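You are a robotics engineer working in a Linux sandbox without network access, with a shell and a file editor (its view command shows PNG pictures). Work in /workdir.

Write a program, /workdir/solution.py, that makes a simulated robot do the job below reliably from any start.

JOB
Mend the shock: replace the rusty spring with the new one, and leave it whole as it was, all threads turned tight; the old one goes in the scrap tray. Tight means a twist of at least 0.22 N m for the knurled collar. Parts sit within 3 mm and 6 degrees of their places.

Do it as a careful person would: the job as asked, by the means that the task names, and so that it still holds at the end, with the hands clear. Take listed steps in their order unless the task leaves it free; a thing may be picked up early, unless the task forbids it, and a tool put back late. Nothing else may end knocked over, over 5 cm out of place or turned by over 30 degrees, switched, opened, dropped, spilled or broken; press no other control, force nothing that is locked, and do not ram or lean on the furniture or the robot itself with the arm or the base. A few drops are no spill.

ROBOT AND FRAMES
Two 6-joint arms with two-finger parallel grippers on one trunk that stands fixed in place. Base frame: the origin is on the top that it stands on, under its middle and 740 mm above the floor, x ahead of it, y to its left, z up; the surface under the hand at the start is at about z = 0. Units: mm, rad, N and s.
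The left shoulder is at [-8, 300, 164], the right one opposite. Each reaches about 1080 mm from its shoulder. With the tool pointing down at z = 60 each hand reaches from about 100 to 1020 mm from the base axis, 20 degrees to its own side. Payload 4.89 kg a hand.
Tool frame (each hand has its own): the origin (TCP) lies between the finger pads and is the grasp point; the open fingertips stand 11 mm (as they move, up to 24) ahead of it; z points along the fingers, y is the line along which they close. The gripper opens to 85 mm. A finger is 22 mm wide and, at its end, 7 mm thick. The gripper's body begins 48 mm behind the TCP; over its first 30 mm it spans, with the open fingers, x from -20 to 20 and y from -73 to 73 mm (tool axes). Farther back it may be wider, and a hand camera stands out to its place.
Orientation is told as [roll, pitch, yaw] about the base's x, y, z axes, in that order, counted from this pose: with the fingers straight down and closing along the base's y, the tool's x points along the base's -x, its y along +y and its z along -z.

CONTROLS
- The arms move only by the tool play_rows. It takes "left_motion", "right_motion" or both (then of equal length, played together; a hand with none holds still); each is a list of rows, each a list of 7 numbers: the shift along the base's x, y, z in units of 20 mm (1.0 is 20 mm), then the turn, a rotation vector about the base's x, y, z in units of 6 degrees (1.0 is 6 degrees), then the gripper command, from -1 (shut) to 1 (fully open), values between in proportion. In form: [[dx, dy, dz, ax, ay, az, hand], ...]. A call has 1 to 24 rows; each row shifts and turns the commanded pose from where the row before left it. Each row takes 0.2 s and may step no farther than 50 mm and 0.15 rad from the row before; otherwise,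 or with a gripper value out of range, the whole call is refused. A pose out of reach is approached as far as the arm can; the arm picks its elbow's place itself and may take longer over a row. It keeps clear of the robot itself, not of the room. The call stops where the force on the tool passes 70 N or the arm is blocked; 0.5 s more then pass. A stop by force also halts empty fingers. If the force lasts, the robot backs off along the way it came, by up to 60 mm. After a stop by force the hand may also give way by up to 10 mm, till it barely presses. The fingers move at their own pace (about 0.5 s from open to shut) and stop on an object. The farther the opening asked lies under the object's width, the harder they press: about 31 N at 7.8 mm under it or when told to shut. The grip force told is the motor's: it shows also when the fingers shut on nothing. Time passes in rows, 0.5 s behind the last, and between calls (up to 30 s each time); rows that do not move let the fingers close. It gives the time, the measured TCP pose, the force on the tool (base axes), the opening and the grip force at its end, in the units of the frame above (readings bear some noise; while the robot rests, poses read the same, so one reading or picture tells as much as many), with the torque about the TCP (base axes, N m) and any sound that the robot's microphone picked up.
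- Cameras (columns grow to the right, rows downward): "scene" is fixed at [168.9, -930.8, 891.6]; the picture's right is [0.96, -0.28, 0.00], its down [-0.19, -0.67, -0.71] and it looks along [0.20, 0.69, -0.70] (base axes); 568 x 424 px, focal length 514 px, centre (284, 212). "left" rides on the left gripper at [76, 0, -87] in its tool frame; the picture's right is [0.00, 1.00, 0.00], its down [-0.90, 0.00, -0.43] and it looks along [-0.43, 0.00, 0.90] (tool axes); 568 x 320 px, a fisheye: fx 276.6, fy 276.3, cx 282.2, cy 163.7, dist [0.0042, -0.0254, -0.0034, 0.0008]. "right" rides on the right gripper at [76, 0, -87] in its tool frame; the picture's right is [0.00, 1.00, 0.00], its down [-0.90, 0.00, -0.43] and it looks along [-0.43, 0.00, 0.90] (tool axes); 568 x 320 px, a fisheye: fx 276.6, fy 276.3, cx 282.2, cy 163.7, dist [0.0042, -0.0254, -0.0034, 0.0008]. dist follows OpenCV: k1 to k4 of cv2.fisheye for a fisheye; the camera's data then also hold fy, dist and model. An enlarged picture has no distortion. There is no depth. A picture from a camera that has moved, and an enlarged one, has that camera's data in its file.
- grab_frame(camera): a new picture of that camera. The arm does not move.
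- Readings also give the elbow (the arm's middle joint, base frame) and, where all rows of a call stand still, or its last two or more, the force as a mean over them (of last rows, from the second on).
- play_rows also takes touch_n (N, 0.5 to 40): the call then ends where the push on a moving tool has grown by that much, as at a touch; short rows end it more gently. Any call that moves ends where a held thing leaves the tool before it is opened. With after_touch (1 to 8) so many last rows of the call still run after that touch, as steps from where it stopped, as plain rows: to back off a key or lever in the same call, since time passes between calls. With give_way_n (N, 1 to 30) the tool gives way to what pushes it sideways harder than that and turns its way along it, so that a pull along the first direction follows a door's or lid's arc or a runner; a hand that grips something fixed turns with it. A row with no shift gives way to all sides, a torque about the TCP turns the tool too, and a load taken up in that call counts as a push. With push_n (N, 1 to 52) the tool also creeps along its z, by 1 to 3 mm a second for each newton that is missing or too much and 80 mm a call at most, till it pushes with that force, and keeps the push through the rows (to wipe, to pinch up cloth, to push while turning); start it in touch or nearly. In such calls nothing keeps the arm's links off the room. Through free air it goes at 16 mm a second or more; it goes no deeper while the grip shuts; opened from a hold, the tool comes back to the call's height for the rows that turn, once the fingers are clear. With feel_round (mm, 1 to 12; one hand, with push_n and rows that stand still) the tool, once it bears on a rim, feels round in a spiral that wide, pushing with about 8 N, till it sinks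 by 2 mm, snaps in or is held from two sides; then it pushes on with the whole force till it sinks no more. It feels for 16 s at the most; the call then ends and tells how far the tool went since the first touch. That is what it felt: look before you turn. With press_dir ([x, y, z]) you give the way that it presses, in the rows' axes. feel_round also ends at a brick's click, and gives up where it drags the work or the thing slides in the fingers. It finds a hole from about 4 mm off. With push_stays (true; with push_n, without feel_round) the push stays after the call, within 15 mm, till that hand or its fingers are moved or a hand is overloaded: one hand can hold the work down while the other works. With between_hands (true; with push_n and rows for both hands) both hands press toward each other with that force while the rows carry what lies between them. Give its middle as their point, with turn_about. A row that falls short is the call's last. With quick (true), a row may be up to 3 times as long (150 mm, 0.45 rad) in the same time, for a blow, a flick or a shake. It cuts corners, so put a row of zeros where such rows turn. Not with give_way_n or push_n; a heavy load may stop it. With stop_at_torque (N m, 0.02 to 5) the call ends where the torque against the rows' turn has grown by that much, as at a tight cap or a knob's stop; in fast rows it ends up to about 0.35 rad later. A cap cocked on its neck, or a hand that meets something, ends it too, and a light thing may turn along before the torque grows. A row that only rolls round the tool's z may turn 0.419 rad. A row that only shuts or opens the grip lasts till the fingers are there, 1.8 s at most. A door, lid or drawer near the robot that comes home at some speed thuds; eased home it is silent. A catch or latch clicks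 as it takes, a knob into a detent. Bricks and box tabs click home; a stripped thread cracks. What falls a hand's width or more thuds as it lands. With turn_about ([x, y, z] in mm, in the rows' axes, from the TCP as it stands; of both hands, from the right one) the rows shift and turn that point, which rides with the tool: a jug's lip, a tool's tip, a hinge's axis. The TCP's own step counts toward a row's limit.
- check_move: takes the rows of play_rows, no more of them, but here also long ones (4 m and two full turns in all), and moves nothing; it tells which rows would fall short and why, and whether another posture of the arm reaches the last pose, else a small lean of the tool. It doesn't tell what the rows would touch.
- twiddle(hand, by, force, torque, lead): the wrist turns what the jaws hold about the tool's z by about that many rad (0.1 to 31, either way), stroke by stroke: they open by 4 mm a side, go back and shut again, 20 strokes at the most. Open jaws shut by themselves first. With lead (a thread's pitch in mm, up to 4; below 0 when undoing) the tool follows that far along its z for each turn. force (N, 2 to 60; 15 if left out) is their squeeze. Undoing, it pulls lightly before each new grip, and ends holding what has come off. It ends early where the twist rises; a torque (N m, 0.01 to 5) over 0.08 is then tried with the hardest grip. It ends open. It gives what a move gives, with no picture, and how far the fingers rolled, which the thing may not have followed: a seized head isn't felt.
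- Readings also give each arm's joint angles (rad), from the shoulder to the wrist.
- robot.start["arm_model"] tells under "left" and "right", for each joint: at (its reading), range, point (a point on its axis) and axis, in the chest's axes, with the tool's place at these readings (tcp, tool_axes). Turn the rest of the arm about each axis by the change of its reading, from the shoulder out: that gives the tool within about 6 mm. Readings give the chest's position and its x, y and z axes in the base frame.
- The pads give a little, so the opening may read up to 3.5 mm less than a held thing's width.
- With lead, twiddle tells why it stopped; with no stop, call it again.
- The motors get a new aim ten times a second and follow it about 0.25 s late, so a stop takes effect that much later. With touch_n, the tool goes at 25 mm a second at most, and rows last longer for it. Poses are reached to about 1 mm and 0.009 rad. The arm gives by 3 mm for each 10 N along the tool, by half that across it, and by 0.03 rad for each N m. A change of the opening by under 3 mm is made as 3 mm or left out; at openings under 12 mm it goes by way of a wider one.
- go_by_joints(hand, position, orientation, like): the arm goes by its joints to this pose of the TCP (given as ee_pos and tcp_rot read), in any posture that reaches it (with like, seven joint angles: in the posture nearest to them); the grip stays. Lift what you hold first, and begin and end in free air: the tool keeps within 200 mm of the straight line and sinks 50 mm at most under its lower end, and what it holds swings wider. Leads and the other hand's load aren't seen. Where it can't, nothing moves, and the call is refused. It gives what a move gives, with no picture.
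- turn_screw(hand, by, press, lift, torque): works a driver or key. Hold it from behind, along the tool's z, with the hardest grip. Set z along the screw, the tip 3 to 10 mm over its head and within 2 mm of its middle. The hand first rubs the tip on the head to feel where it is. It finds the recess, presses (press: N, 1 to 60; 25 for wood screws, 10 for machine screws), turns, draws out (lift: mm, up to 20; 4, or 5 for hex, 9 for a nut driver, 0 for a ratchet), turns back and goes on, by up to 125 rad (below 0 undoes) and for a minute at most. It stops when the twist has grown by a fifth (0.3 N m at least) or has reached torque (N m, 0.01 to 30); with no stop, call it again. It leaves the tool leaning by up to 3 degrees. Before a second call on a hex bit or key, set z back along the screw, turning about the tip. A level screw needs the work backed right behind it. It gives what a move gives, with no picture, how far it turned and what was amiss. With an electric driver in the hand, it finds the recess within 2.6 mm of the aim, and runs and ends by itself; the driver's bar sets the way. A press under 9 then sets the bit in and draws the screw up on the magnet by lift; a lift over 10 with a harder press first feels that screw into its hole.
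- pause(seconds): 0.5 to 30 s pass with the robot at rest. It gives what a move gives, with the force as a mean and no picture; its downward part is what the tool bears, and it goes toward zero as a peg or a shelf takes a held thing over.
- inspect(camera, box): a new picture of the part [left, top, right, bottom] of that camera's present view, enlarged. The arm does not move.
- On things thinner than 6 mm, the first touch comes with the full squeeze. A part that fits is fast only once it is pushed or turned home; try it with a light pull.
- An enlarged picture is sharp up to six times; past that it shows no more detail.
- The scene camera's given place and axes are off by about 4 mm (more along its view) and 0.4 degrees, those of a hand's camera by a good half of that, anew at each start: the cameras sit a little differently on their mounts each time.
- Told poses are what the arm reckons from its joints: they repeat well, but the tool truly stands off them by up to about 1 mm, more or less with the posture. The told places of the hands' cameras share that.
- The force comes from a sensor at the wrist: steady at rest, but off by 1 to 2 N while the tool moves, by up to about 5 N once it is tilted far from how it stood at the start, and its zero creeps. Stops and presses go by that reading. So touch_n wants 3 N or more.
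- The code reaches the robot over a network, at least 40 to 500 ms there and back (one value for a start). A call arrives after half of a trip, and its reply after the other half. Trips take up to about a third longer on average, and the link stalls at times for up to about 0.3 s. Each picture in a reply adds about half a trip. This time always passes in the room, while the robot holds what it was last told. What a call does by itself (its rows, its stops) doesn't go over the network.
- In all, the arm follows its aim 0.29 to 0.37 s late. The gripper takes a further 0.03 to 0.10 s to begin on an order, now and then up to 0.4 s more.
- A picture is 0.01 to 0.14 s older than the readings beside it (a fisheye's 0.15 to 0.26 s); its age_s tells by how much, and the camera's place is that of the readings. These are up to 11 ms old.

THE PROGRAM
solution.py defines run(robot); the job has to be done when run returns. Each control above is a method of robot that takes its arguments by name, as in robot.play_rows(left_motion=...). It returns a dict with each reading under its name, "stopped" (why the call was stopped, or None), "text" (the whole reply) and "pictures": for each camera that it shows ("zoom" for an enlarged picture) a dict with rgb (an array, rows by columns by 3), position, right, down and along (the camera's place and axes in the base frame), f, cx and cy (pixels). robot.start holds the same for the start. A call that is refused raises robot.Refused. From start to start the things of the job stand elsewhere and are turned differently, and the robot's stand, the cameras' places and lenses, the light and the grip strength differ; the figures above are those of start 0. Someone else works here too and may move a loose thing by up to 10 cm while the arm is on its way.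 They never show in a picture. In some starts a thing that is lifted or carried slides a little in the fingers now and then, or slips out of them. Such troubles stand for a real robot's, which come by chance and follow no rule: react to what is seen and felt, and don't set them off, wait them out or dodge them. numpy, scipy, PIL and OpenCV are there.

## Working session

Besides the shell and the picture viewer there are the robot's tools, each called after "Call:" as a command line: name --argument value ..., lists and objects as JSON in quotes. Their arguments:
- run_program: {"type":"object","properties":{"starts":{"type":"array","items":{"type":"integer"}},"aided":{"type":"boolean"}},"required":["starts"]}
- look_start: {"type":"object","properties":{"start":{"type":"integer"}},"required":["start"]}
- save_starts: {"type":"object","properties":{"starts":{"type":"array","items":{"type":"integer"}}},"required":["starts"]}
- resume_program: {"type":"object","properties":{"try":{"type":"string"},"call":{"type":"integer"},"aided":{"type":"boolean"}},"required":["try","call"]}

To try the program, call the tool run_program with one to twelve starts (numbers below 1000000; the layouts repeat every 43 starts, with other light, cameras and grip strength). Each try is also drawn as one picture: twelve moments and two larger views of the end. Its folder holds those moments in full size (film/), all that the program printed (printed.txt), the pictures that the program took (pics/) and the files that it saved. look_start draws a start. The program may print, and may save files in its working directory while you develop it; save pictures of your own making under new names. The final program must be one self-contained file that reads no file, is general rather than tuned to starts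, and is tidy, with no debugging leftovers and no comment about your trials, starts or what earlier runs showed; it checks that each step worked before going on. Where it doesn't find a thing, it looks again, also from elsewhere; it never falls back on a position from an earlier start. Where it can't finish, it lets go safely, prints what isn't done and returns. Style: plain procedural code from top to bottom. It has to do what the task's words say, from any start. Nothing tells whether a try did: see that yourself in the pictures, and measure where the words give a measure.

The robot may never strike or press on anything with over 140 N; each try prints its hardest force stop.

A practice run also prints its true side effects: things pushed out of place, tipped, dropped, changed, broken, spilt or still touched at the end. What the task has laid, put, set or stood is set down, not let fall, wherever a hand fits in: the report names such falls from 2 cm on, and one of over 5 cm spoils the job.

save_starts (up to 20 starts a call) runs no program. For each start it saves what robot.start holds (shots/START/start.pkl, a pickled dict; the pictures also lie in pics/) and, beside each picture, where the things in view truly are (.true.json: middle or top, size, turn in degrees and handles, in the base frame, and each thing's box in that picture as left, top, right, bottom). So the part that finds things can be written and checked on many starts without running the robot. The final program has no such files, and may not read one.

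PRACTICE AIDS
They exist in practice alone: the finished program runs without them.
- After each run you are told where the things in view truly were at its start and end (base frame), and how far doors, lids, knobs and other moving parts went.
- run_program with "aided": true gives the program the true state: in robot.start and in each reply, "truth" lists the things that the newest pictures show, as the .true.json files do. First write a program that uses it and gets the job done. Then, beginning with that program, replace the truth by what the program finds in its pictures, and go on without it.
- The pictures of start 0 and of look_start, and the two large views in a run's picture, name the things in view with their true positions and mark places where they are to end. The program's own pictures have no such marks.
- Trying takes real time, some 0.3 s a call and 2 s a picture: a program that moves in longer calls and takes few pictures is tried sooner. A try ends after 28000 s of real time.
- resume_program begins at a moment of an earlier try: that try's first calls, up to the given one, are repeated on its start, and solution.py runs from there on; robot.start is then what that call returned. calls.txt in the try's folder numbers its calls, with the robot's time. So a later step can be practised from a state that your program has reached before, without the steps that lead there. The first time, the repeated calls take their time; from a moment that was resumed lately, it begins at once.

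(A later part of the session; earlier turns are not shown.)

```bash
cd /workdir && cat build.sh && cat src/a_head.py && cat src/b_vision.py
```

```text
#!/bin/bash
cd /workdir
if [ "$1" = final ]; then cat src/a_head.py src/b_vision.py src/c_find.py src/d_steps.py > solution.py
else cat src/a_head.py src/b_vision.py src/c_find.py src/d_steps.py src/z_dev.py $2 > solution.py; fi
python3 -c "import ast;ast.parse(open('solution.py').read())" && wc -l solution.py
"""Mend the shock: swap its rusty spring for the new one.

The two eye bushes, the knurled collar and the nylon washer come off and are laid on free spots
of the bench. The rusty spring is stood in the scrap tray, the new one goes on, and the other
parts go back in reverse order. Lengths are in mm, angles in rad, forces in N.
"""
import cv2
import numpy as np
from scipy.spatial.transform import Rotation

X, Y, Z = np.eye(3)
DOWN = np.diag([-1.0, 1.0, -1.0])
SIDE = {'left': 1, 'right': -1}

# Tubes (axis, from, to, outer radius, inner radius) that make up each shape, about its own middle.
# The middle of a bush is that of its thick part; the middle of the shock is that of its eye.
SHAPES = {
    'collar': [(2, -5.4, 5.4, 25.4, 16.3)],
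    'washer': [(2, -4.0, 4.0, 24.9, 16.4)],
    'bush': [(2, -7.3, 7.3, 9.2, 2.9), (2, 7.3, 12.9, 5.7, 2.9)],
    'shock': [(1, -6.5, 6.5, 11.0, 6.0), (1, 6.5, 21.3, 9.2, 2.9), (1, -21.3, -6.5, 9.2, 2.9),
              (2, -34.8, -24.0, 25.4, 16.3), (2, -43.6, -35.4, 24.9, 16.4), (2, -45.0, -24.0, 15.4, 0.0)],
}
SPRING_LENGTH, COIL_RADIUS, WIRE_RADIUS, COIL_TURNS = 94.0, 20.8, 3.35, 6.48
EYE_HEIGHT = 195.0
THREAD_LEAD = 1.5 / (2 * np.pi)
THREAD_ANGLE = 38.2
TIGHT_TORQUE = 0.4
BUSHES_WIDTH = 43.0

# For each part: its shape and colour, its width in the jaws, the opening to pass over it, how far its
# middle lies ahead of the TCP when held, and the height of its middle on the bench and on the shock.
BUSH = dict(shape='bush', colour=None, width=18.7, opening=36, ahead=17.0, on_bench=9.3, on_shock=EYE_HEIGHT)
SPRING = dict(shape='spring', width=48.8, opening=68, ahead=58.0, on_bench=47.5, on_shock=103.6)
PARTS = {
    'first bush': BUSH,
    'second bush': BUSH,
    'collar': dict(shape='collar', colour='blue', width=49.6, opening=64, ahead=17.7, on_bench=5.7, on_shock=165.7),
    'washer': dict(shape='washer', colour=None, width=50.0, opening=64, ahead=19.0, on_bench=4.3, on_shock=155.6),
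    'rusty spring': dict(SPRING, colour='rust'),
    'new spring': dict(SPRING, colour='red'),
}

# Hue range in degrees and least saturation.
COLOURS = {'red': (-14, 11, 0.5), 'rust': (11, 33, 0.42), 'yellow': (33, 62, 0.55), 'blue': (-150, -118, 0.35)}

state = {}


class Trouble(Exception):
    """A step did not work out."""


def unit(v):
    return v / np.maximum(np.linalg.norm(v, axis=-1, keepdims=True), 1e-9)


def rotation(vector):
    return Rotation.from_rotvec(vector).as_matrix()


def rotation_vector(matrix):
    return Rotation.from_matrix(matrix).as_rotvec()


def wrap(angle):
    return (angle + np.pi) % (2 * np.pi) - np.pi


def level(angle):
    return np.array([np.cos(angle), np.sin(angle), 0.0])


def bearing(vector):
    return np.arctan2(vector[1], vector[0])


def at_height(point, z):
    return np.array([point[0], point[1], z], float)


def apart(a, b):
    return np.hypot(a[0] - b[0], a[1] - b[1])


def facing(yaw, pitch=0.0):
    """The tool's axes with the fingers down, then pitched, then yawed."""
    return rotation(yaw * Z) @ rotation(pitch * Y) @ DOWN


def yaw_of(turn):
    return bearing(turn[:, 1]) - np.pi / 2


# ---------------------------------------------------------------- moving the arms

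def command(control, **arguments):
    try:
        state['reply'] = getattr(state['robot'], control)(**arguments)
    except state['robot'].Refused as refusal:
        raise Trouble(f'{control} was refused: {refusal}')
    return state['reply']


def tcp(hand):
    return np.array(state['reply'][hand + '_ee_pos'], float)


def tool_axes(hand):
    return Rotation.from_euler('xyz', state['reply'][hand + '_tcp_rot']).as_matrix() @ DOWN


def force(hand):
    return np.array(state['reply'][hand + '_wrist_force'], float)


def jaw_gap(hand):
    return state['reply'][hand + '_grip_width']


def aim(hand):
    return state['aim'][hand][0]


def middle_yaw(hand, place):
    """The yaw at which the last wrist joint is in the middle of its range."""
    out = place - state['foot'][hand]
    return bearing(out) + SIDE[hand] * np.arcsin(min(134 / np.hypot(out[0], out[1]), 1.0))


def wrist_yaw(hand, place, turn):
    middle = middle_yaw(hand, place)
    return middle + wrap(yaw_of(turn) - middle)


def play(hand, poses, rest=0, **options):
    """Lead the hand through the poses. True if a touch or a twist that was asked for stopped it."""
    poses = [state['aim'][hand]] + poses + poses[-1:] * rest
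    grip = float(np.clip(state['opening'][hand] / 42.5 - 1, -1, 1))
    rows = [[float(v) for v in np.r_[(b[0] - a[0]) / 20, rotation_vector(b[1] @ a[1].T) / np.radians(6), grip]]
            for a, b in zip(poses, poses[1:])]
    state['aim'][hand] = poses[-1]
    for first in range(0, len(rows), 24):
        stopped = command('play_rows', **{hand + '_motion': rows[first:first + 24]}, **options)['stopped']
        if stopped:
            way = unit(poses[-1][0] - poses[0][0])
            if 'as was asked' in stopped and way.any():
                state['aim'][hand] = (poses[0][0] + way * (way @ (tcp(hand) - poses[0][0])), poses[-1][1])
            else:
                state['aim'][hand] = (tcp(hand), tool_axes(hand))
            break
    name = state['held'][hand]
    if name and jaw_gap(hand) < PARTS[name]['width'] - 7:
        state['held'][hand] = None
        state['lies'][name] = None
        state['last seen'][name] = tcp(hand)
        raise Trouble(f'the {name} slipped out of the fingers')
    if stopped and 'asked' not in stopped:
        raise Trouble(f'the {hand} hand was stopped: {stopped}')
    if not stopped and np.linalg.norm(tcp(hand) - aim(hand)) > 12:
        state['aim'][hand] = (tcp(hand), tool_axes(hand))
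        raise Trouble(f'the {hand} hand fell short of its aim')
    return bool(stopped)


def go(hand, place, turn=None, step=40.0, **options):
    """Move in a straight line, turning the way round that the wrist allows."""
    place0, turn0 = state['aim'][hand]
    turn = turn0 if turn is None else turn
    swing = wrist_yaw(hand, place, turn) - wrist_yaw(hand, place0, turn0)
    lean = rotation_vector(rotation(-swing * Z) @ turn @ turn0.T)
    count = int(np.ceil(max(np.linalg.norm(place - place0) / step, (abs(swing) + np.linalg.norm(lean)) / 0.14, 1)))
    return play(hand, [(place0 + t * (place - place0), rotation(t * swing * Z) @ rotation(t * lean) @ turn0)
                       for t in np.linspace(0, 1, count + 1)[1:]], **options)


def spin(hand, angle, rise=0.0, rate=0.4, **options):
    """Roll the tool about its own axis, anticlockwise as seen from above."""
    place, turn = state['aim'][hand]
    up = -turn[:, 2]
    return play(hand, [(place + t * rise * up, rotation(t * angle * up) @ turn)
                       for t in np.linspace(0, 1, int(abs(angle) / rate) + 2)[1:]], **options)


def settle(hand, place, turn):
    """Go to a pose in free air and work off what the arm's friction leaves over."""
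    go(hand, place, turn)
    for _ in range(3):
        twist = rotation_vector(tool_axes(hand) @ turn.T)
        if np.abs(tcp(hand) - place).max() < 0.55 and np.linalg.norm(twist) < 0.009:
            break
        state['aim'][hand] = (place + 0.7 * (tcp(hand) - place), rotation(0.6 * twist) @ turn)
        go(hand, place, turn)


def jaws(hand, opening):
    state['opening'][hand] = opening
    play(hand, [state['aim'][hand]])


def let_go(hand, opening):
    state['held'][hand] = None
    jaws(hand, opening)


def travel(hand, place, turn):
    """Go up, across above the shock, and down."""
    name = state['held'][hand]
    height = max(place[2], 330 if name and PARTS[name]['shape'] == 'spring' else 255)
    if apart(aim(hand), place) < 25 and np.linalg.norm(rotation_vector(turn @ state['aim'][hand][1].T)) < 0.25:
        height = max(place[2], aim(hand)[2])
    if aim(hand)[2] < height - 1:
        go(hand, at_height(aim(hand), height))
    swing = wrist_yaw(hand, aim(hand), turn) - wrist_yaw(hand, *state['aim'][hand])
    if not name and apart(aim(hand), place) < 25 and abs(swing) > 0.5 and state['aim'][hand][1][2, 2] < -0.999:
        spin(hand, swing)
    go(hand, at_height(place, height), turn)
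    if height > place[2] + 0.01:
        go(hand, place)


def stand_by(hand):
    """Take the hand out of the way, with its camera looking down on the bench."""
    travel(hand, state['foot'][hand] * Y + [330, 0, 450], facing(0, 0.3))
    state['at work'].discard(hand)


def choose_hand(place):
    """The hand that is to work at this place; the other one gets out of its way."""
    hand = 'left' if apart(place, state['foot']['left']) < 730 and place[1] > -240 else 'right'
    return take_turn(hand)


def take_turn(hand):
    for other in state['at work'] - {hand}:
        stand_by(other)
    state['at work'].add(hand)
    return hand


# ---------------------------------------------------------------- pictures

def picture(hand, raw):
    """A hand camera's picture, with the camera's place corrected by its measured mounting error."""
    axes = np.array([raw['right'], raw['down'], raw['along']], float)
    return dict(rgb=np.asarray(raw['rgb'], np.float32), axes=axes,
                eye=np.array(raw['position'], float) + state['mount'][hand] @ axes,
                f=np.array([raw['f'], raw.get('fy', raw['f'])], float),
                c=np.array([raw['cx'], raw['cy']], float), dist=raw.get('dist'))


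def project(pic, points):
    q = (np.asarray(points, float) - pic['eye']) @ pic['axes'].T
    if pic['dist'] is None:
        return q[..., :2] / np.maximum(q[..., 2:], 1.0) * pic['f'] + pic['c'] - 0.5
    off = np.maximum(np.hypot(q[..., 0], q[..., 1]), 1e-9)
    angle = np.minimum(np.arctan2(off, q[..., 2]), 1.5)
    bent = angle * np.polyval(list(pic['dist'])[::-1] + [1.0], angle ** 2)
    return q[..., :2] * (bent / off)[..., None] * pic['f'] + pic['c'] - 0.5


def wide_view(hand):
    return picture(hand, state['robot'].grab_frame(camera=hand)['pictures'][hand])


def close_view(hand, target, half):
    """An enlarged picture of what lies within half of the target."""
    lens, turn = state['lens'][hand], tool_axes(hand)
    camera = dict(lens, eye=tcp(hand) + turn @ lens['eye'], axes=lens['axes'] @ turn.T)
    size = np.array(lens['rgb'].shape[1::-1])
    span = int(np.clip(half * lens['f'][0] / np.linalg.norm(target - camera['eye']), 40, size[1] // 2 - 1))
    u, v = (int(c) for c in np.clip(project(camera, target), span, size - span))
    reply = state['robot'].inspect(camera=hand, box=[u - span, v - span, u + span, v + span])
    return picture(hand, reply['pictures']['zoom'])


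def balanced(pic):
    """The picture in hue, saturation and value, with the bench's grey as white."""
    if 'hsv' not in pic:
        rgb = cv2.GaussianBlur(pic['rgb'], (0, 0), 0.8)
        pixels = rgb[::3, ::3].reshape(-1, 3)
        grey = pixels[(pixels.min(1) > 0.7 * pixels.max(1)) & (pixels.max(1) > 45)]
        white = np.median(grey, axis=0) if len(grey) > 300 else np.full(3, 120.0)
        pic['hsv'] = cv2.cvtColor((rgb / white).astype(np.float32), cv2.COLOR_RGB2HSV)
    return pic['hsv']


def colour_mask(pic, colour):
    low, high, saturation = COLOURS[colour]
    hsv = balanced(pic)
    hue = (hsv[..., 0] + 180) % 360 - 180
    return ((hue > low) & (hue < high) & (hsv[..., 1] > saturation) & (hsv[..., 2] > 0.14)).astype(np.float32)


def sample(image, uv, outside=0.0):
    flat = uv.reshape(-1, 2).astype(np.float32)
    block = np.resize(flat, (len(flat) // 1024 + 1, 1024, 2))
    got = cv2.remap(image, block, None, cv2.INTER_LINEAR, borderValue=(outside,) * 3)
    return got.reshape((-1,) + image.shape[2:])[:len(flat)].reshape(uv.shape[:-1] + image.shape[2:])


def in_frame(pic, uv, margin=3):
    height, width = pic['rgb'].shape[:2]
    return np.all((uv > margin) & (uv < np.array([width, height]) - 1 - margin), axis=-1)


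# ---------------------------------------------------------------- outlines of the parts

def tube_outline(tubes, eye):
    """Visible rim and contour points of a set of tubes, with their tangents, as seen from eye."""
    points, tangents = [], []
    for axis, low, high, outer, inner in tubes:
        w, u, v = np.roll(np.eye(3), -axis, axis=0)
        for radius in (outer, inner)[:1 + (inner > 0)]:
            a = np.linspace(0, 2 * np.pi, int(12 + 2 * radius), endpoint=False)[:, None]
            for end in (low, high):
                points.append(end * w + radius * (np.cos(a) * u + np.sin(a) * v))
                tangents.append(np.cos(a) * v - np.sin(a) * u)
        off = np.hypot(eye @ u, eye @ v)
        if off > 1.2 * outer:
            along = np.linspace(low + 1, high - 1, int((high - low) / 2))[:, None]
            for a in np.arctan2(eye @ v, eye @ u) + np.array([-1, 1]) * np.arccos(outer / off):
                points.append(along * w + outer * (np.cos(a) * u + np.sin(a) * v))
                tangents.append(np.tile(w, (len(along), 1)))
    points, tangents = np.vstack(points), np.vstack(tangents)
    rays = points[:, None] + unit(eye - points)[:, None] * np.r_[0.7:6:0.7, 6:60:1.5][:, None]
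    hidden = np.zeros(len(points), bool)
    for axis, low, high, outer, inner in tubes:
        along = rays[..., axis]
        off = np.sqrt(np.maximum((rays ** 2).sum(-1) - along ** 2, 0))
        hidden |= ((along > low - 0.05) & (along < high + 0.05) & (off < outer - 0.1) & (off > inner + 0.1)).any(1)
    return points[~hidden], tangents[~hidden]


def coil(turn):
    """The middle of the spring's wire, so many turns below its upper end."""
    drop = np.interp(turn, [0, 1, COIL_TURNS - 1, COIL_TURNS], [0, 7.2, SPRING_LENGTH - 7.2, SPRING_LENGTH])
    a = -2 * np.pi * turn
    return np.stack([COIL_RADIUS * np.cos(a), COIL_RADIUS * np.sin(a), SPRING_LENGTH / 2 - drop], -1)


def coil_outline(eye):
    """Visible contour points of the spring's wire, whose ends are ground flat, with their tangents."""
    turn = np.tile(np.arange(0.02, COIL_TURNS, 1 / 36), 2)
    middle, tangents = coil(turn), unit(coil(turn + 0.001) - coil(turn))
    side = WIRE_RADIUS * unit(np.cross(tangents, eye - middle)) * np.repeat([1, -1], len(turn) // 2)[:, None]
    points = middle + side
    ground = np.abs(points[:, 2]) > SPRING_LENGTH / 2
    outward = unit(middle * [1, 1, 0])
    depth = np.sign(middle[:, 2]) * SPRING_LENGTH / 2 - middle[:, 2]
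    half = np.sign((side * outward).sum(1)) * np.sqrt(np.maximum(WIRE_RADIUS ** 2 - depth ** 2, 0))
    points[ground] = (middle + half[:, None] * outward + depth[:, None] * Z)[ground]
    to_wire = coil(np.arange(0, COIL_TURNS, 1 / 60))[None] - points[:, None]
    ahead = np.einsum('pwk,pk->pw', to_wire, unit(eye - points))
    hidden = ((ahead > 1) & ((to_wire ** 2).sum(-1) - ahead ** 2 < (WIRE_RADIUS - 0.25) ** 2)).any(1)
    hidden &= ~(ground & (points[:, 2] * (eye[2] - points[:, 2]) > 0))
    return points[~hidden], tangents[~hidden]


def outline(pic, shape, place, turn):
    """The edges that a part in this pose shows: points in the base frame, pixels and pixel normals."""
    eye = (pic['eye'] - place) @ turn
    points, tangents = coil_outline(eye) if shape == 'spring' else tube_outline(SHAPES[shape], eye)
    points = place + points @ turn.T
    uv = project(pic, points)
    along = unit(project(pic, points + 0.1 * tangents @ turn.T) - uv)
    return points, uv, np.stack([-along[:, 1], along[:, 0]], -1)


# ---------------------------------------------------------------- fitting outlines to a picture

def gradients(image, blur):
    image = cv2.GaussianBlur(image * (110 / max(float(np.median(image)), 30)), (0, 0), blur)
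    return cv2.Sobel(image, cv2.CV_32F, 1, 0) / 8, cv2.Sobel(image, cv2.CV_32F, 0, 1) / 8


def edge_strength(gx, gy, nx, ny):
    across = np.sqrt(((gx * nx + gy * ny) ** 2).mean(-1))
    along = np.sqrt(((gy * nx - gx * ny) ** 2).mean(-1))
    return np.maximum(across - along, 0)


def refine(pic, shape, place, turn, shifts, spins, reach=3.0):
    """Pull a pose onto the picture's edges. Gives the pose and the share of the outline that is found."""
    if 'slopes' not in pic:
        pic['slopes'] = gradients(pic['rgb'], 1.2)
    scale = pic['f'][0] / np.linalg.norm(place - pic['eye'])
    share = 0.0
    for span in (reach, reach, reach * 0.6, 1.3, 1.0, 0.8, 0.7):
        points, uv, normals = outline(pic, shape, place, turn)
        seen = in_frame(pic, uv)
        if seen.sum() < max(20, 0.4 * len(seen)):
            return place, turn, 0.0
        points, uv, normals = points[seen], uv[seen], normals[seen]
        width = max(span * scale, 2.0)
        steps = np.arange(-np.ceil(width), np.ceil(width) + 0.1, 0.5)
        across = uv[:, None] + normals[:, None] * steps[:, None]
        gx, gy = (sample(g, across) for g in pic['slopes'])
        strength = edge_strength(gx, gy, normals[:, 0, None, None], normals[:, 1, None, None])
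        peak = (strength[:, 1:-1] >= strength[:, :-2]) & (strength[:, 1:-1] > strength[:, 2:])
        merit = peak * np.sqrt(strength[:, 1:-1]) * np.exp(-(steps[1:-1] / width) ** 2)
        best = merit.argmax(1) + 1
        found = strength[np.arange(len(best)), best] * (merit.max(1) > 0)
        miss, trust = steps[best], found ** 2 / (found ** 2 + 1.2 ** 2)
        moves = [np.tile(s, (len(points), 1)) for s in shifts] + [np.cross(s, points - place) / 25 for s in spins]
        slope = np.stack([((project(pic, points + 0.1 * m) - uv) * normals).sum(1) / 0.1 for m in moves], 1)
        change = np.zeros(len(moves))
        for _ in range(4):
            weight = trust / (1 + ((miss - slope @ change) / (0.45 * width)) ** 2)
            change = np.linalg.solve(slope.T * weight @ slope + scale ** 2 * 0.2 * np.eye(len(moves)),
                                     slope.T * weight @ miss)
        share = float(np.mean(trust * (np.abs(miss - slope @ change) < max(0.5 * scale, 1.2))))
        place = place + change[:len(shifts)] @ np.array(shifts)
        if len(spins):
            turn = rotation(change[len(shifts):] @ np.array(spins) / 25) @ turn
    return place, turn, share


def search(pic, shape, poses, offsets, step):
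    """Rank the poses, each at its best offset, by how much of the outline lies on edges of the picture."""
    shrink = min(1.0, 1.5 * np.linalg.norm(poses[0][0] - pic['eye']) / (step * pic['f'][0]))
    gx, gy = gradients(cv2.resize(pic['rgb'], None, fx=shrink, fy=shrink, interpolation=cv2.INTER_AREA), 0.6)
    maps = np.array([edge_strength(gx, gy, np.cos(a), np.sin(a)) for a in np.arange(12) * np.pi / 12], np.float32)
    maps = np.pad(maps / (maps + 4), ((0, 0), (1, 1), (1, 1)))
    ranked = []
    for place, turn in poses:
        points, _, normals = outline(pic, shape, place, turn)
        bins = np.round(np.arctan2(normals[:, 1], normals[:, 0]) * 12 / np.pi).astype(int) % 12
        every = max(1, len(points) // 90)
        uv = np.round((project(pic, points[::every] + offsets[:, None]) + 0.5) * shrink + 0.5).astype(int)
        score = maps[bins[::every], uv[..., 1].clip(0, maps.shape[1] - 1), uv[..., 0].clip(0, maps.shape[2] - 1)].mean(1)
        ranked.append((score.max(), place + offsets[score.argmax()], turn))
    return sorted(ranked, key=lambda entry: -entry[0])


def lattice(first, second, reach, step):
    a, b = np.meshgrid(*[np.arange(-reach, reach + 0.01, step)] * 2)
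    near = np.hypot(a, b) <= reach + 0.01
    return a[near, None] * first + b[near, None] * second
```

```bash
cd /workdir && cat src/c_find.py
```

```text
# ---------------------------------------------------------------- the bench as a whole

CELL = 4.0
BENCH = np.stack(np.meshgrid(np.arange(40, 760, CELL), np.arange(-620, 660, CELL), [0.0], indexing='ij'), -1)[:, :, 0]


def bench_cell(place):
    cell = np.round((place[..., :2] - BENCH[0, 0, :2]) / CELL).astype(int)
    return cell[..., 0].clip(0, BENCH.shape[0] - 1), cell[..., 1].clip(0, BENCH.shape[1] - 1)


def colour_map(views, colour, heights):
    """For each view and bench cell, how much of the column above the cell shows this colour."""
    return np.array([np.mean([sample(colour_mask(pic, colour), project(pic, BENCH + z * Z)) for z in heights], axis=0)
                     for pic in views], np.float32)


def disc_mean(maps, radius):
    disc = cv2.getStructuringElement(cv2.MORPH_ELLIPSE, (2 * int(radius / CELL) + 1,) * 2).astype(np.float32)
    return np.array([cv2.filter2D(m, -1, disc / disc.sum()) for m in maps])


def agreed(maps):
    """What at least two of the views bear out."""
    return np.sqrt(np.maximum(np.sort(maps, axis=0)[-2:].prod(axis=0), 0))


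def peaks(score, least, count=3):
    score, found = score.copy(), []
    while len(found) < count and score.max() > least:
        found.append(BENCH[np.unravel_index(score.argmax(), score.shape)])
        score[np.linalg.norm(BENCH - found[-1], axis=-1) < 60] = 0
    return found


def bare_bench(pic):
    """For each bench cell, how far around it this view shows nothing but plain grey."""
    hsv = balanced(pic)
    shade = np.log(cv2.GaussianBlur(hsv[..., 2], (0, 0), 0.8) + 0.1)
    slope = np.hypot(cv2.Sobel(shade, cv2.CV_32F, 1, 0), cv2.Sobel(shade, cv2.CV_32F, 0, 1)) / 8
    plain = (slope < 0.045) & (hsv[..., 1] < 0.2) & (hsv[..., 2] > 0.35)
    plain = sample(cv2.erode(plain.astype(np.float32), np.ones((2, 2))), project(pic, BENCH)) > 0.5
    return cv2.distanceTransform(np.pad(plain, 1).astype(np.uint8), cv2.DIST_L2, 5)[1:-1, 1:-1] * CELL


def survey(number=0):
    """Pictures of the bench from both sides and from the middle; each number has other middle views."""
    views = []
    for hand in SIDE:
        stand_by(hand)
    for hand in SIDE:
        views.append(wide_view(hand))
    for hand, (x, y) in zip(('right', 'left'), np.array([[[330, -150], [330, 150]], [[430, -40], [260, 40]],
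                                                         [[260, -260], [430, 260]]][number % 3])):
        take_turn(hand)
        travel(hand, np.array([x, y, 450.0]), facing(0, 0.3))
        views.append(wide_view(hand))
    state['views'] = views
    state['bare'] = np.sort([bare_bench(pic) for pic in views], axis=0)[-2]


def shock_guesses():
    views = state['views']
    plate = agreed(disc_mean(colour_map(views, 'blue', [6]), 50))
    collar = agreed(disc_mean(colour_map(views, 'blue', [168]), 26))
    spring = agreed(disc_mean(colour_map(views, 'rust', [65, 85, 105, 125]), 18))
    return peaks(np.cbrt(plate * collar * spring), 0.1)


def colour_guesses(name):
    part, views = PARTS[name], state['views']
    stances = [[10, 30, 50, 70, 88], [12, 24, 36]] if part['shape'] == 'spring' else [[8]]
    score = np.zeros(BENCH.shape[:2])
    for heights in stances:
        maps = colour_map(views, part['colour'], heights)
        score = np.maximum(score, agreed(disc_mean(maps, 26)) - 0.7 * agreed(disc_mean(maps, 70)))
    return peaks(score, 0.08, 5)


def tray_in(views):
    """The middle of the scrap tray, from the views that show the whole of its rim."""
    middles = []
    for yellow in colour_map(views, 'yellow', [30]):
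        blobs = cv2.morphologyEx((yellow > 0.5).astype(np.uint8), cv2.MORPH_CLOSE, np.ones((3, 3)))
        for contour in cv2.findContours(blobs, cv2.RETR_EXTERNAL, cv2.CHAIN_APPROX_SIMPLE)[0]:
            (column, row), sides, _ = cv2.minAreaRect(contour)
            misfit = np.abs(np.sort(sides) * CELL - [128, 158]).max()
            if misfit < 24:
                middles.append((misfit, BENCH[0, 0] + CELL * np.array([row, column, 0])))
    return min(middles, key=lambda entry: entry[0])[1] if middles else None


def obstacles(but=None):
    """What is known to stand on the bench, as upright cylinders: middle, radius, height."""
    things = [(foot, 120, 400) for foot in state['foot'].values()]
    things += [(state['shock']['left'], 27, 207), (state['shock']['left'], 72, 12)]
    for name, pose in state['lies'].items():
        if name != but and pose is not None and not on_shock(pose[0]):
            shape, upright = PARTS[name]['shape'], abs(pose[1][2, 2]) > 0.7
            radius, height = {'bush': (15, 21), 'spring': (26, 100) if upright else (55, 52)}.get(shape, (26, 12))
            things.append((pose[0], radius, height))
    return things


def on_shock(place):
    return place[2] > 75 and apart(place, state['shock']['left']) < 25


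def hand_clearance(name, place, turn, opening):
    """The least distance between the hand in this pose and the known things other than the named part."""
    half = opening / 2
    body = [(x, s * y, z) for s in (-1, 1) for x, y, z in (
        (-11, half + 4, 21), (11, half + 4, 21), (-11, half + 12, -5), (11, half + 12, -5),
        (-14, half + 30, -30), (14, half + 30, -30), (-20, 73, -50), (20, 73, -50), (-20, 45, -50), (20, 45, -50),
        (-20, 15, -50), (20, 15, -50), (-42, 20, -100), (-25, 45, -100), (25, 45, -100), (-45, 15, -150),
        (55, 15, -65), (80, 25, -62), (102, 22, -75), (102, 8, -75), (102, 22, -112))]
    points = place + np.array(body) @ turn.T
    return min(np.maximum(np.hypot(*(points - middle)[:, :2].T) - radius, points[:, 2] - height).min()
               for middle, radius, height in obstacles(name))


def clearest(hand, name, poses, opening):
    """Of these tool poses, the one that the wrist can reach and that leaves most room round the hand."""
    def merit(pose):
        place, turn = pose
        off_middle = abs(wrap(yaw_of(turn) - middle_yaw(hand, place)))
        under = place + np.array([[100, 0, 0], [0, 65, 0], [0, -65, 0]]) @ turn.T
        return (min(hand_clearance(name, place, turn, opening), 30) - 3 * off_middle - 1000 * (off_middle > 2.85)
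                + np.minimum(state['bare'][bench_cell(under)], 25) @ [0.4, 0.15, 0.15])
    return max(poses, key=merit)


def all_round(place):
    return [(place, facing(yaw)) for yaw in np.arange(-np.pi, np.pi, np.pi / 12)]


def free_spot(hand, name):
    """A bare spot of the bench near the shock, well clear of everything else."""
    room = state['bare'] + 12
    for middle, radius, height in obstacles(name) + [(state['tray'], 95, 35)]:
        room = np.minimum(room, np.linalg.norm((BENCH - middle)[..., :2], axis=-1) - radius - (45 if height > 60 else 0))
    reach = np.linalg.norm((BENCH - state['foot'][hand])[..., :2], axis=-1)
    merit = (np.minimum(room, 78) - 0.08 * np.linalg.norm((BENCH - state['shock'][hand])[..., :2], axis=-1)
             - np.maximum(reach - 640, 0) - np.maximum(280 - reach, 0) - np.maximum(170 - BENCH[..., 0], 0))
    best = np.unravel_index(merit.argmax(), merit.shape)
    if room[best] < 45:
        raise Trouble(f'there is no free spot for the {name}')
    return BENCH[best]


# ---------------------------------------------------------------- finding the shock and the parts

def fit_shock(pic, guess, yaws, reach):
    poses = [(guess, rotation(yaw * Z)) for yaw in yaws]
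    fits = [refine(pic, 'shock', place, turn, [X, Y, Z], [Z])
            for _, place, turn in search(pic, 'shock', poses, lattice(X, Y, reach, 2.0), 2.0)[:3]]
    return max(fits, key=lambda fit: fit[2])


def measure_shock(hand, guess, yaws):
    """Look at the shock's top from four sides. That gives its place and the camera's mounting error."""
    take_turn(hand)
    travel(hand, at_height(guess, 290), facing(middle_yaw(hand, guess)))
    guess = at_height(guess, EYE_HEIGHT)
    place, turn, share = fit_shock(close_view(hand, guess - 15 * Z, 62), guess, yaws, 28)
    if share < 0.4:
        return False
    place, yaw = at_height(place, EYE_HEIGHT), bearing(turn[:, 0])
    equations, places, turns = [np.c_[np.zeros((3, 3)), 0.1 * np.eye(3)], [[0, 0, 2, 0, 0, 0]]], [np.zeros(3), [2 * EYE_HEIGHT]], []
    for angle in np.array([-0.75, -0.25, 0.25, 0.75]) * np.pi:
        travel(hand, at_height(place, 255), facing(middle_yaw(hand, place) + angle))
        pic = close_view(hand, place - 15 * Z, 40)
        seen, turn, share = fit_shock(pic, place, [yaw], 8)
        if share > 0.4:
            equations.append(np.c_[np.eye(3), -pic['axes'].T])
            places.append(seen)
            turns.append(wrap(bearing(turn[:, 0]) - yaw))
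    if len(turns) < 3:
        return False
    solved = np.linalg.lstsq(np.vstack(equations), np.concatenate(places), rcond=None)[0]
    state['shock'][hand], state['mount'][hand] = solved[:3], state['mount'][hand] + solved[3:]
    state['shock yaw'] = wrap(2 * (yaw + np.median(turns))) / 2
    return True


def find_shock_and_tray():
    for number in range(3):
        survey(number)
        state['tray'] = tray_in(state['views'])
        if state['tray'] is None:
            continue
        for guess in shock_guesses():
            if (measure_shock('right', guess, np.arange(12) * np.pi / 12)
                    and measure_shock('left', state['shock']['right'], [state['shock yaw']])):
                return
    raise Trouble('the shock or the scrap tray was not found')


def stances(name, guess):
    """The ways in which the part may rest on the bench near the guess, in groups."""
    part = PARTS[name]
    on_side = [rotation(yaw * Z) @ rotation(np.pi / 2 * Y) for yaw in np.arange(24) * np.pi / 12]
    if part['shape'] == 'bush':
        return [[(at_height(guess, part['on_bench']), turn) for turn in on_side],
                [(at_height(guess, 7.5), np.eye(3)), (at_height(guess, 13.2), DOWN)]]
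    if part['shape'] == 'spring':
        phases = [rotation(phase * Z) for phase in np.arange(12) * np.pi / 6]
        return [[(at_height(guess, part['on_bench']), phase) for phase in phases],
                [(at_height(guess, 24.4), turn @ phase) for turn in on_side[:12] for phase in phases[::2]]]
    return [[(at_height(guess, part['on_bench']), np.eye(3))]]


def looks_like(pic, name, place, turn):
    """Whether the part's surface in this pose has the part's colour, or none if it is grey."""
    part = PARTS[name]
    around = np.array([level(a) for a in np.arange(24) * np.pi / 12])
    if part['shape'] == 'spring':
        surface = coil(np.arange(0, COIL_TURNS, 0.05))
    elif part['shape'] == 'bush':
        surface = 6 * around
    else:
        surface = 21 * around + 4 * np.sign(turn[2, 2]) * Z
    uv = project(pic, place + surface @ turn.T)
    uv = uv[in_frame(pic, uv)]
    if len(uv) < 10:
        return False
    if part['colour']:
        return sample(colour_mask(pic, part['colour']), uv).mean() > 0.45
    return np.median(sample(balanced(pic), uv)[:, 1]) < 0.33


def fit_resting(pic, name, guess, reach, step):
    """The best pose of the part on the bench that the picture shows, with the share of its outline found."""
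    shape, best = PARTS[name]['shape'], (guess, np.eye(3), 0.0)
    for poses in stances(name, guess):
        for _, place, turn in search(pic, shape, poses, lattice(X, Y, reach, step), step)[:3]:
            lying = abs(turn[2, 2]) < 0.7
            spins = [Z] * (lying or shape == 'spring') + [turn[:, 2]] * (lying and shape == 'spring')
            fit = refine(pic, shape, place, turn, [X, Y], spins)
            if fit[2] < 0.8:
                raised = refine(pic, shape, fit[0], fit[1], [X, Y, Z], [X, Y, Z], 4.0)
                if raised[2] > fit[2] + 0.12 and -2 < raised[0][2] - place[2] < 16:
                    fit = raised
            if fit[2] > best[2] and looks_like(pic, name, fit[0], fit[1]):
                best = fit
        if best[2] > 0.7:
            break
    return best


def look_for(name, guess, reach):
    """Hover over the guess and measure the part's pose; None if it is not there."""
    spring = PARTS[name]['shape'] == 'spring'
    hand = choose_hand(guess)
    if state['opening'][hand] < 64:
        jaws(hand, 85)
    for _ in range(3):
        for height in (165 if spring else 95, 240):
            place, turn = clearest(hand, name, all_round(at_height(guess, height)), 85)
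            if hand_clearance(name, place, turn, 85) > reach / 2:
                break
        travel(hand, place, turn)
        pic = close_view(hand, at_height(guess, 50 if spring else 8), reach + (45 if spring else 26))
        place, turn, share = fit_resting(pic, name, guess, reach, 2.0 if reach < 25 else 2.5)
        if share < 0.45:
            return None
        if apart(place, guess) < 12:
            return place, turn
        guess, reach = place, 10
    return None


def look_on_shock(hand, name, lowest=0.0):
    """The pose of a ring or spring that sits on the shock's body, at its seat or above; None if there is none."""
    part, shock = PARTS[name], state['shock'][hand]
    if state['opening'][hand] < 64:
        jaws(hand, 85)
    travel(hand, at_height(shock, 255), facing(state['shock yaw']))
    seat = at_height(shock, part['on_shock'] + lowest)
    pic = close_view(hand, at_height(shock, 155), 52)
    phases = np.arange(12) * np.pi / 6 if part['shape'] == 'spring' else [0.0]
    offsets = np.array([d + z * Z for d in lattice(X, Y, 2, 2.0) for z in np.arange(0, 36, 2.0)])
    ranked = search(pic, part['shape'], [(seat, rotation(phase * Z)) for phase in phases], offsets, 2.0)
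    fits = [refine(pic, part['shape'], place, turn, [X, Y, Z], [X, Y, Z]) for _, place, turn in ranked[:3]]
    place, turn, share = max(fits, key=lambda fit: fit[2])
    return (place, turn) if share > 0.35 and looks_like(pic, name, place, turn) else None


def sweep_guesses(name):
    """Go over the bench patch by patch, the nearest first, and yield places that look like the part."""
    start = state['last seen'][name]
    patches = [at_height(start, 0) + offset for offset in lattice(X, Y, 680, 170.0)]
    patches = [p for p in patches if 60 < p[0] < 720 and abs(p[1]) < 600]
    for patch in sorted(patches, key=lambda p: apart(p, start)):
        over = np.clip(patch, [230, -480, 320], [600, 520, 320])
        hand = choose_hand(over)
        jaws(hand, 85)
        travel(hand, over, facing(0))
        pic = close_view(hand, patch, 145)
        fits = [fit_resting(pic, name, patch + 62 * (a * X + b * Y), 90, 2.5) for a in (-1, 1) for b in (-1, 1)]
        for place, _, share in sorted(fits, key=lambda fit: -fit[2]):
            if share > 0.45:
                yield place


def find(name):
    """Measure where the part is now: where it was left, on the shock, or anywhere on the bench."""
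    part, pose = PARTS[name], state['lies'].get(name)
    state['lies'][name] = None
    if pose is not None and not on_shock(pose[0]):
        state['last seen'][name] = pose[0]
        pose = look_for(name, pose[0], 20)
    elif part['shape'] != 'bush' and apart(state['last seen'][name], state['shock']['left']) < 40:
        pose = look_on_shock(take_turn('left'), name)
    for number in range(3 if part['colour'] else 0):
        if pose is None:
            survey(number)
            pose = next(filter(None, (look_for(name, guess, 35) for guess in colour_guesses(name))), None)
    if pose is None and part['shape'] != 'spring':
        pose = next(filter(None, (look_for(name, guess, 15) for guess in sweep_guesses(name))), None)
    if pose is None:
        raise Trouble(f'the {name} was not found')
    state['lies'][name] = pose
    return pose
```

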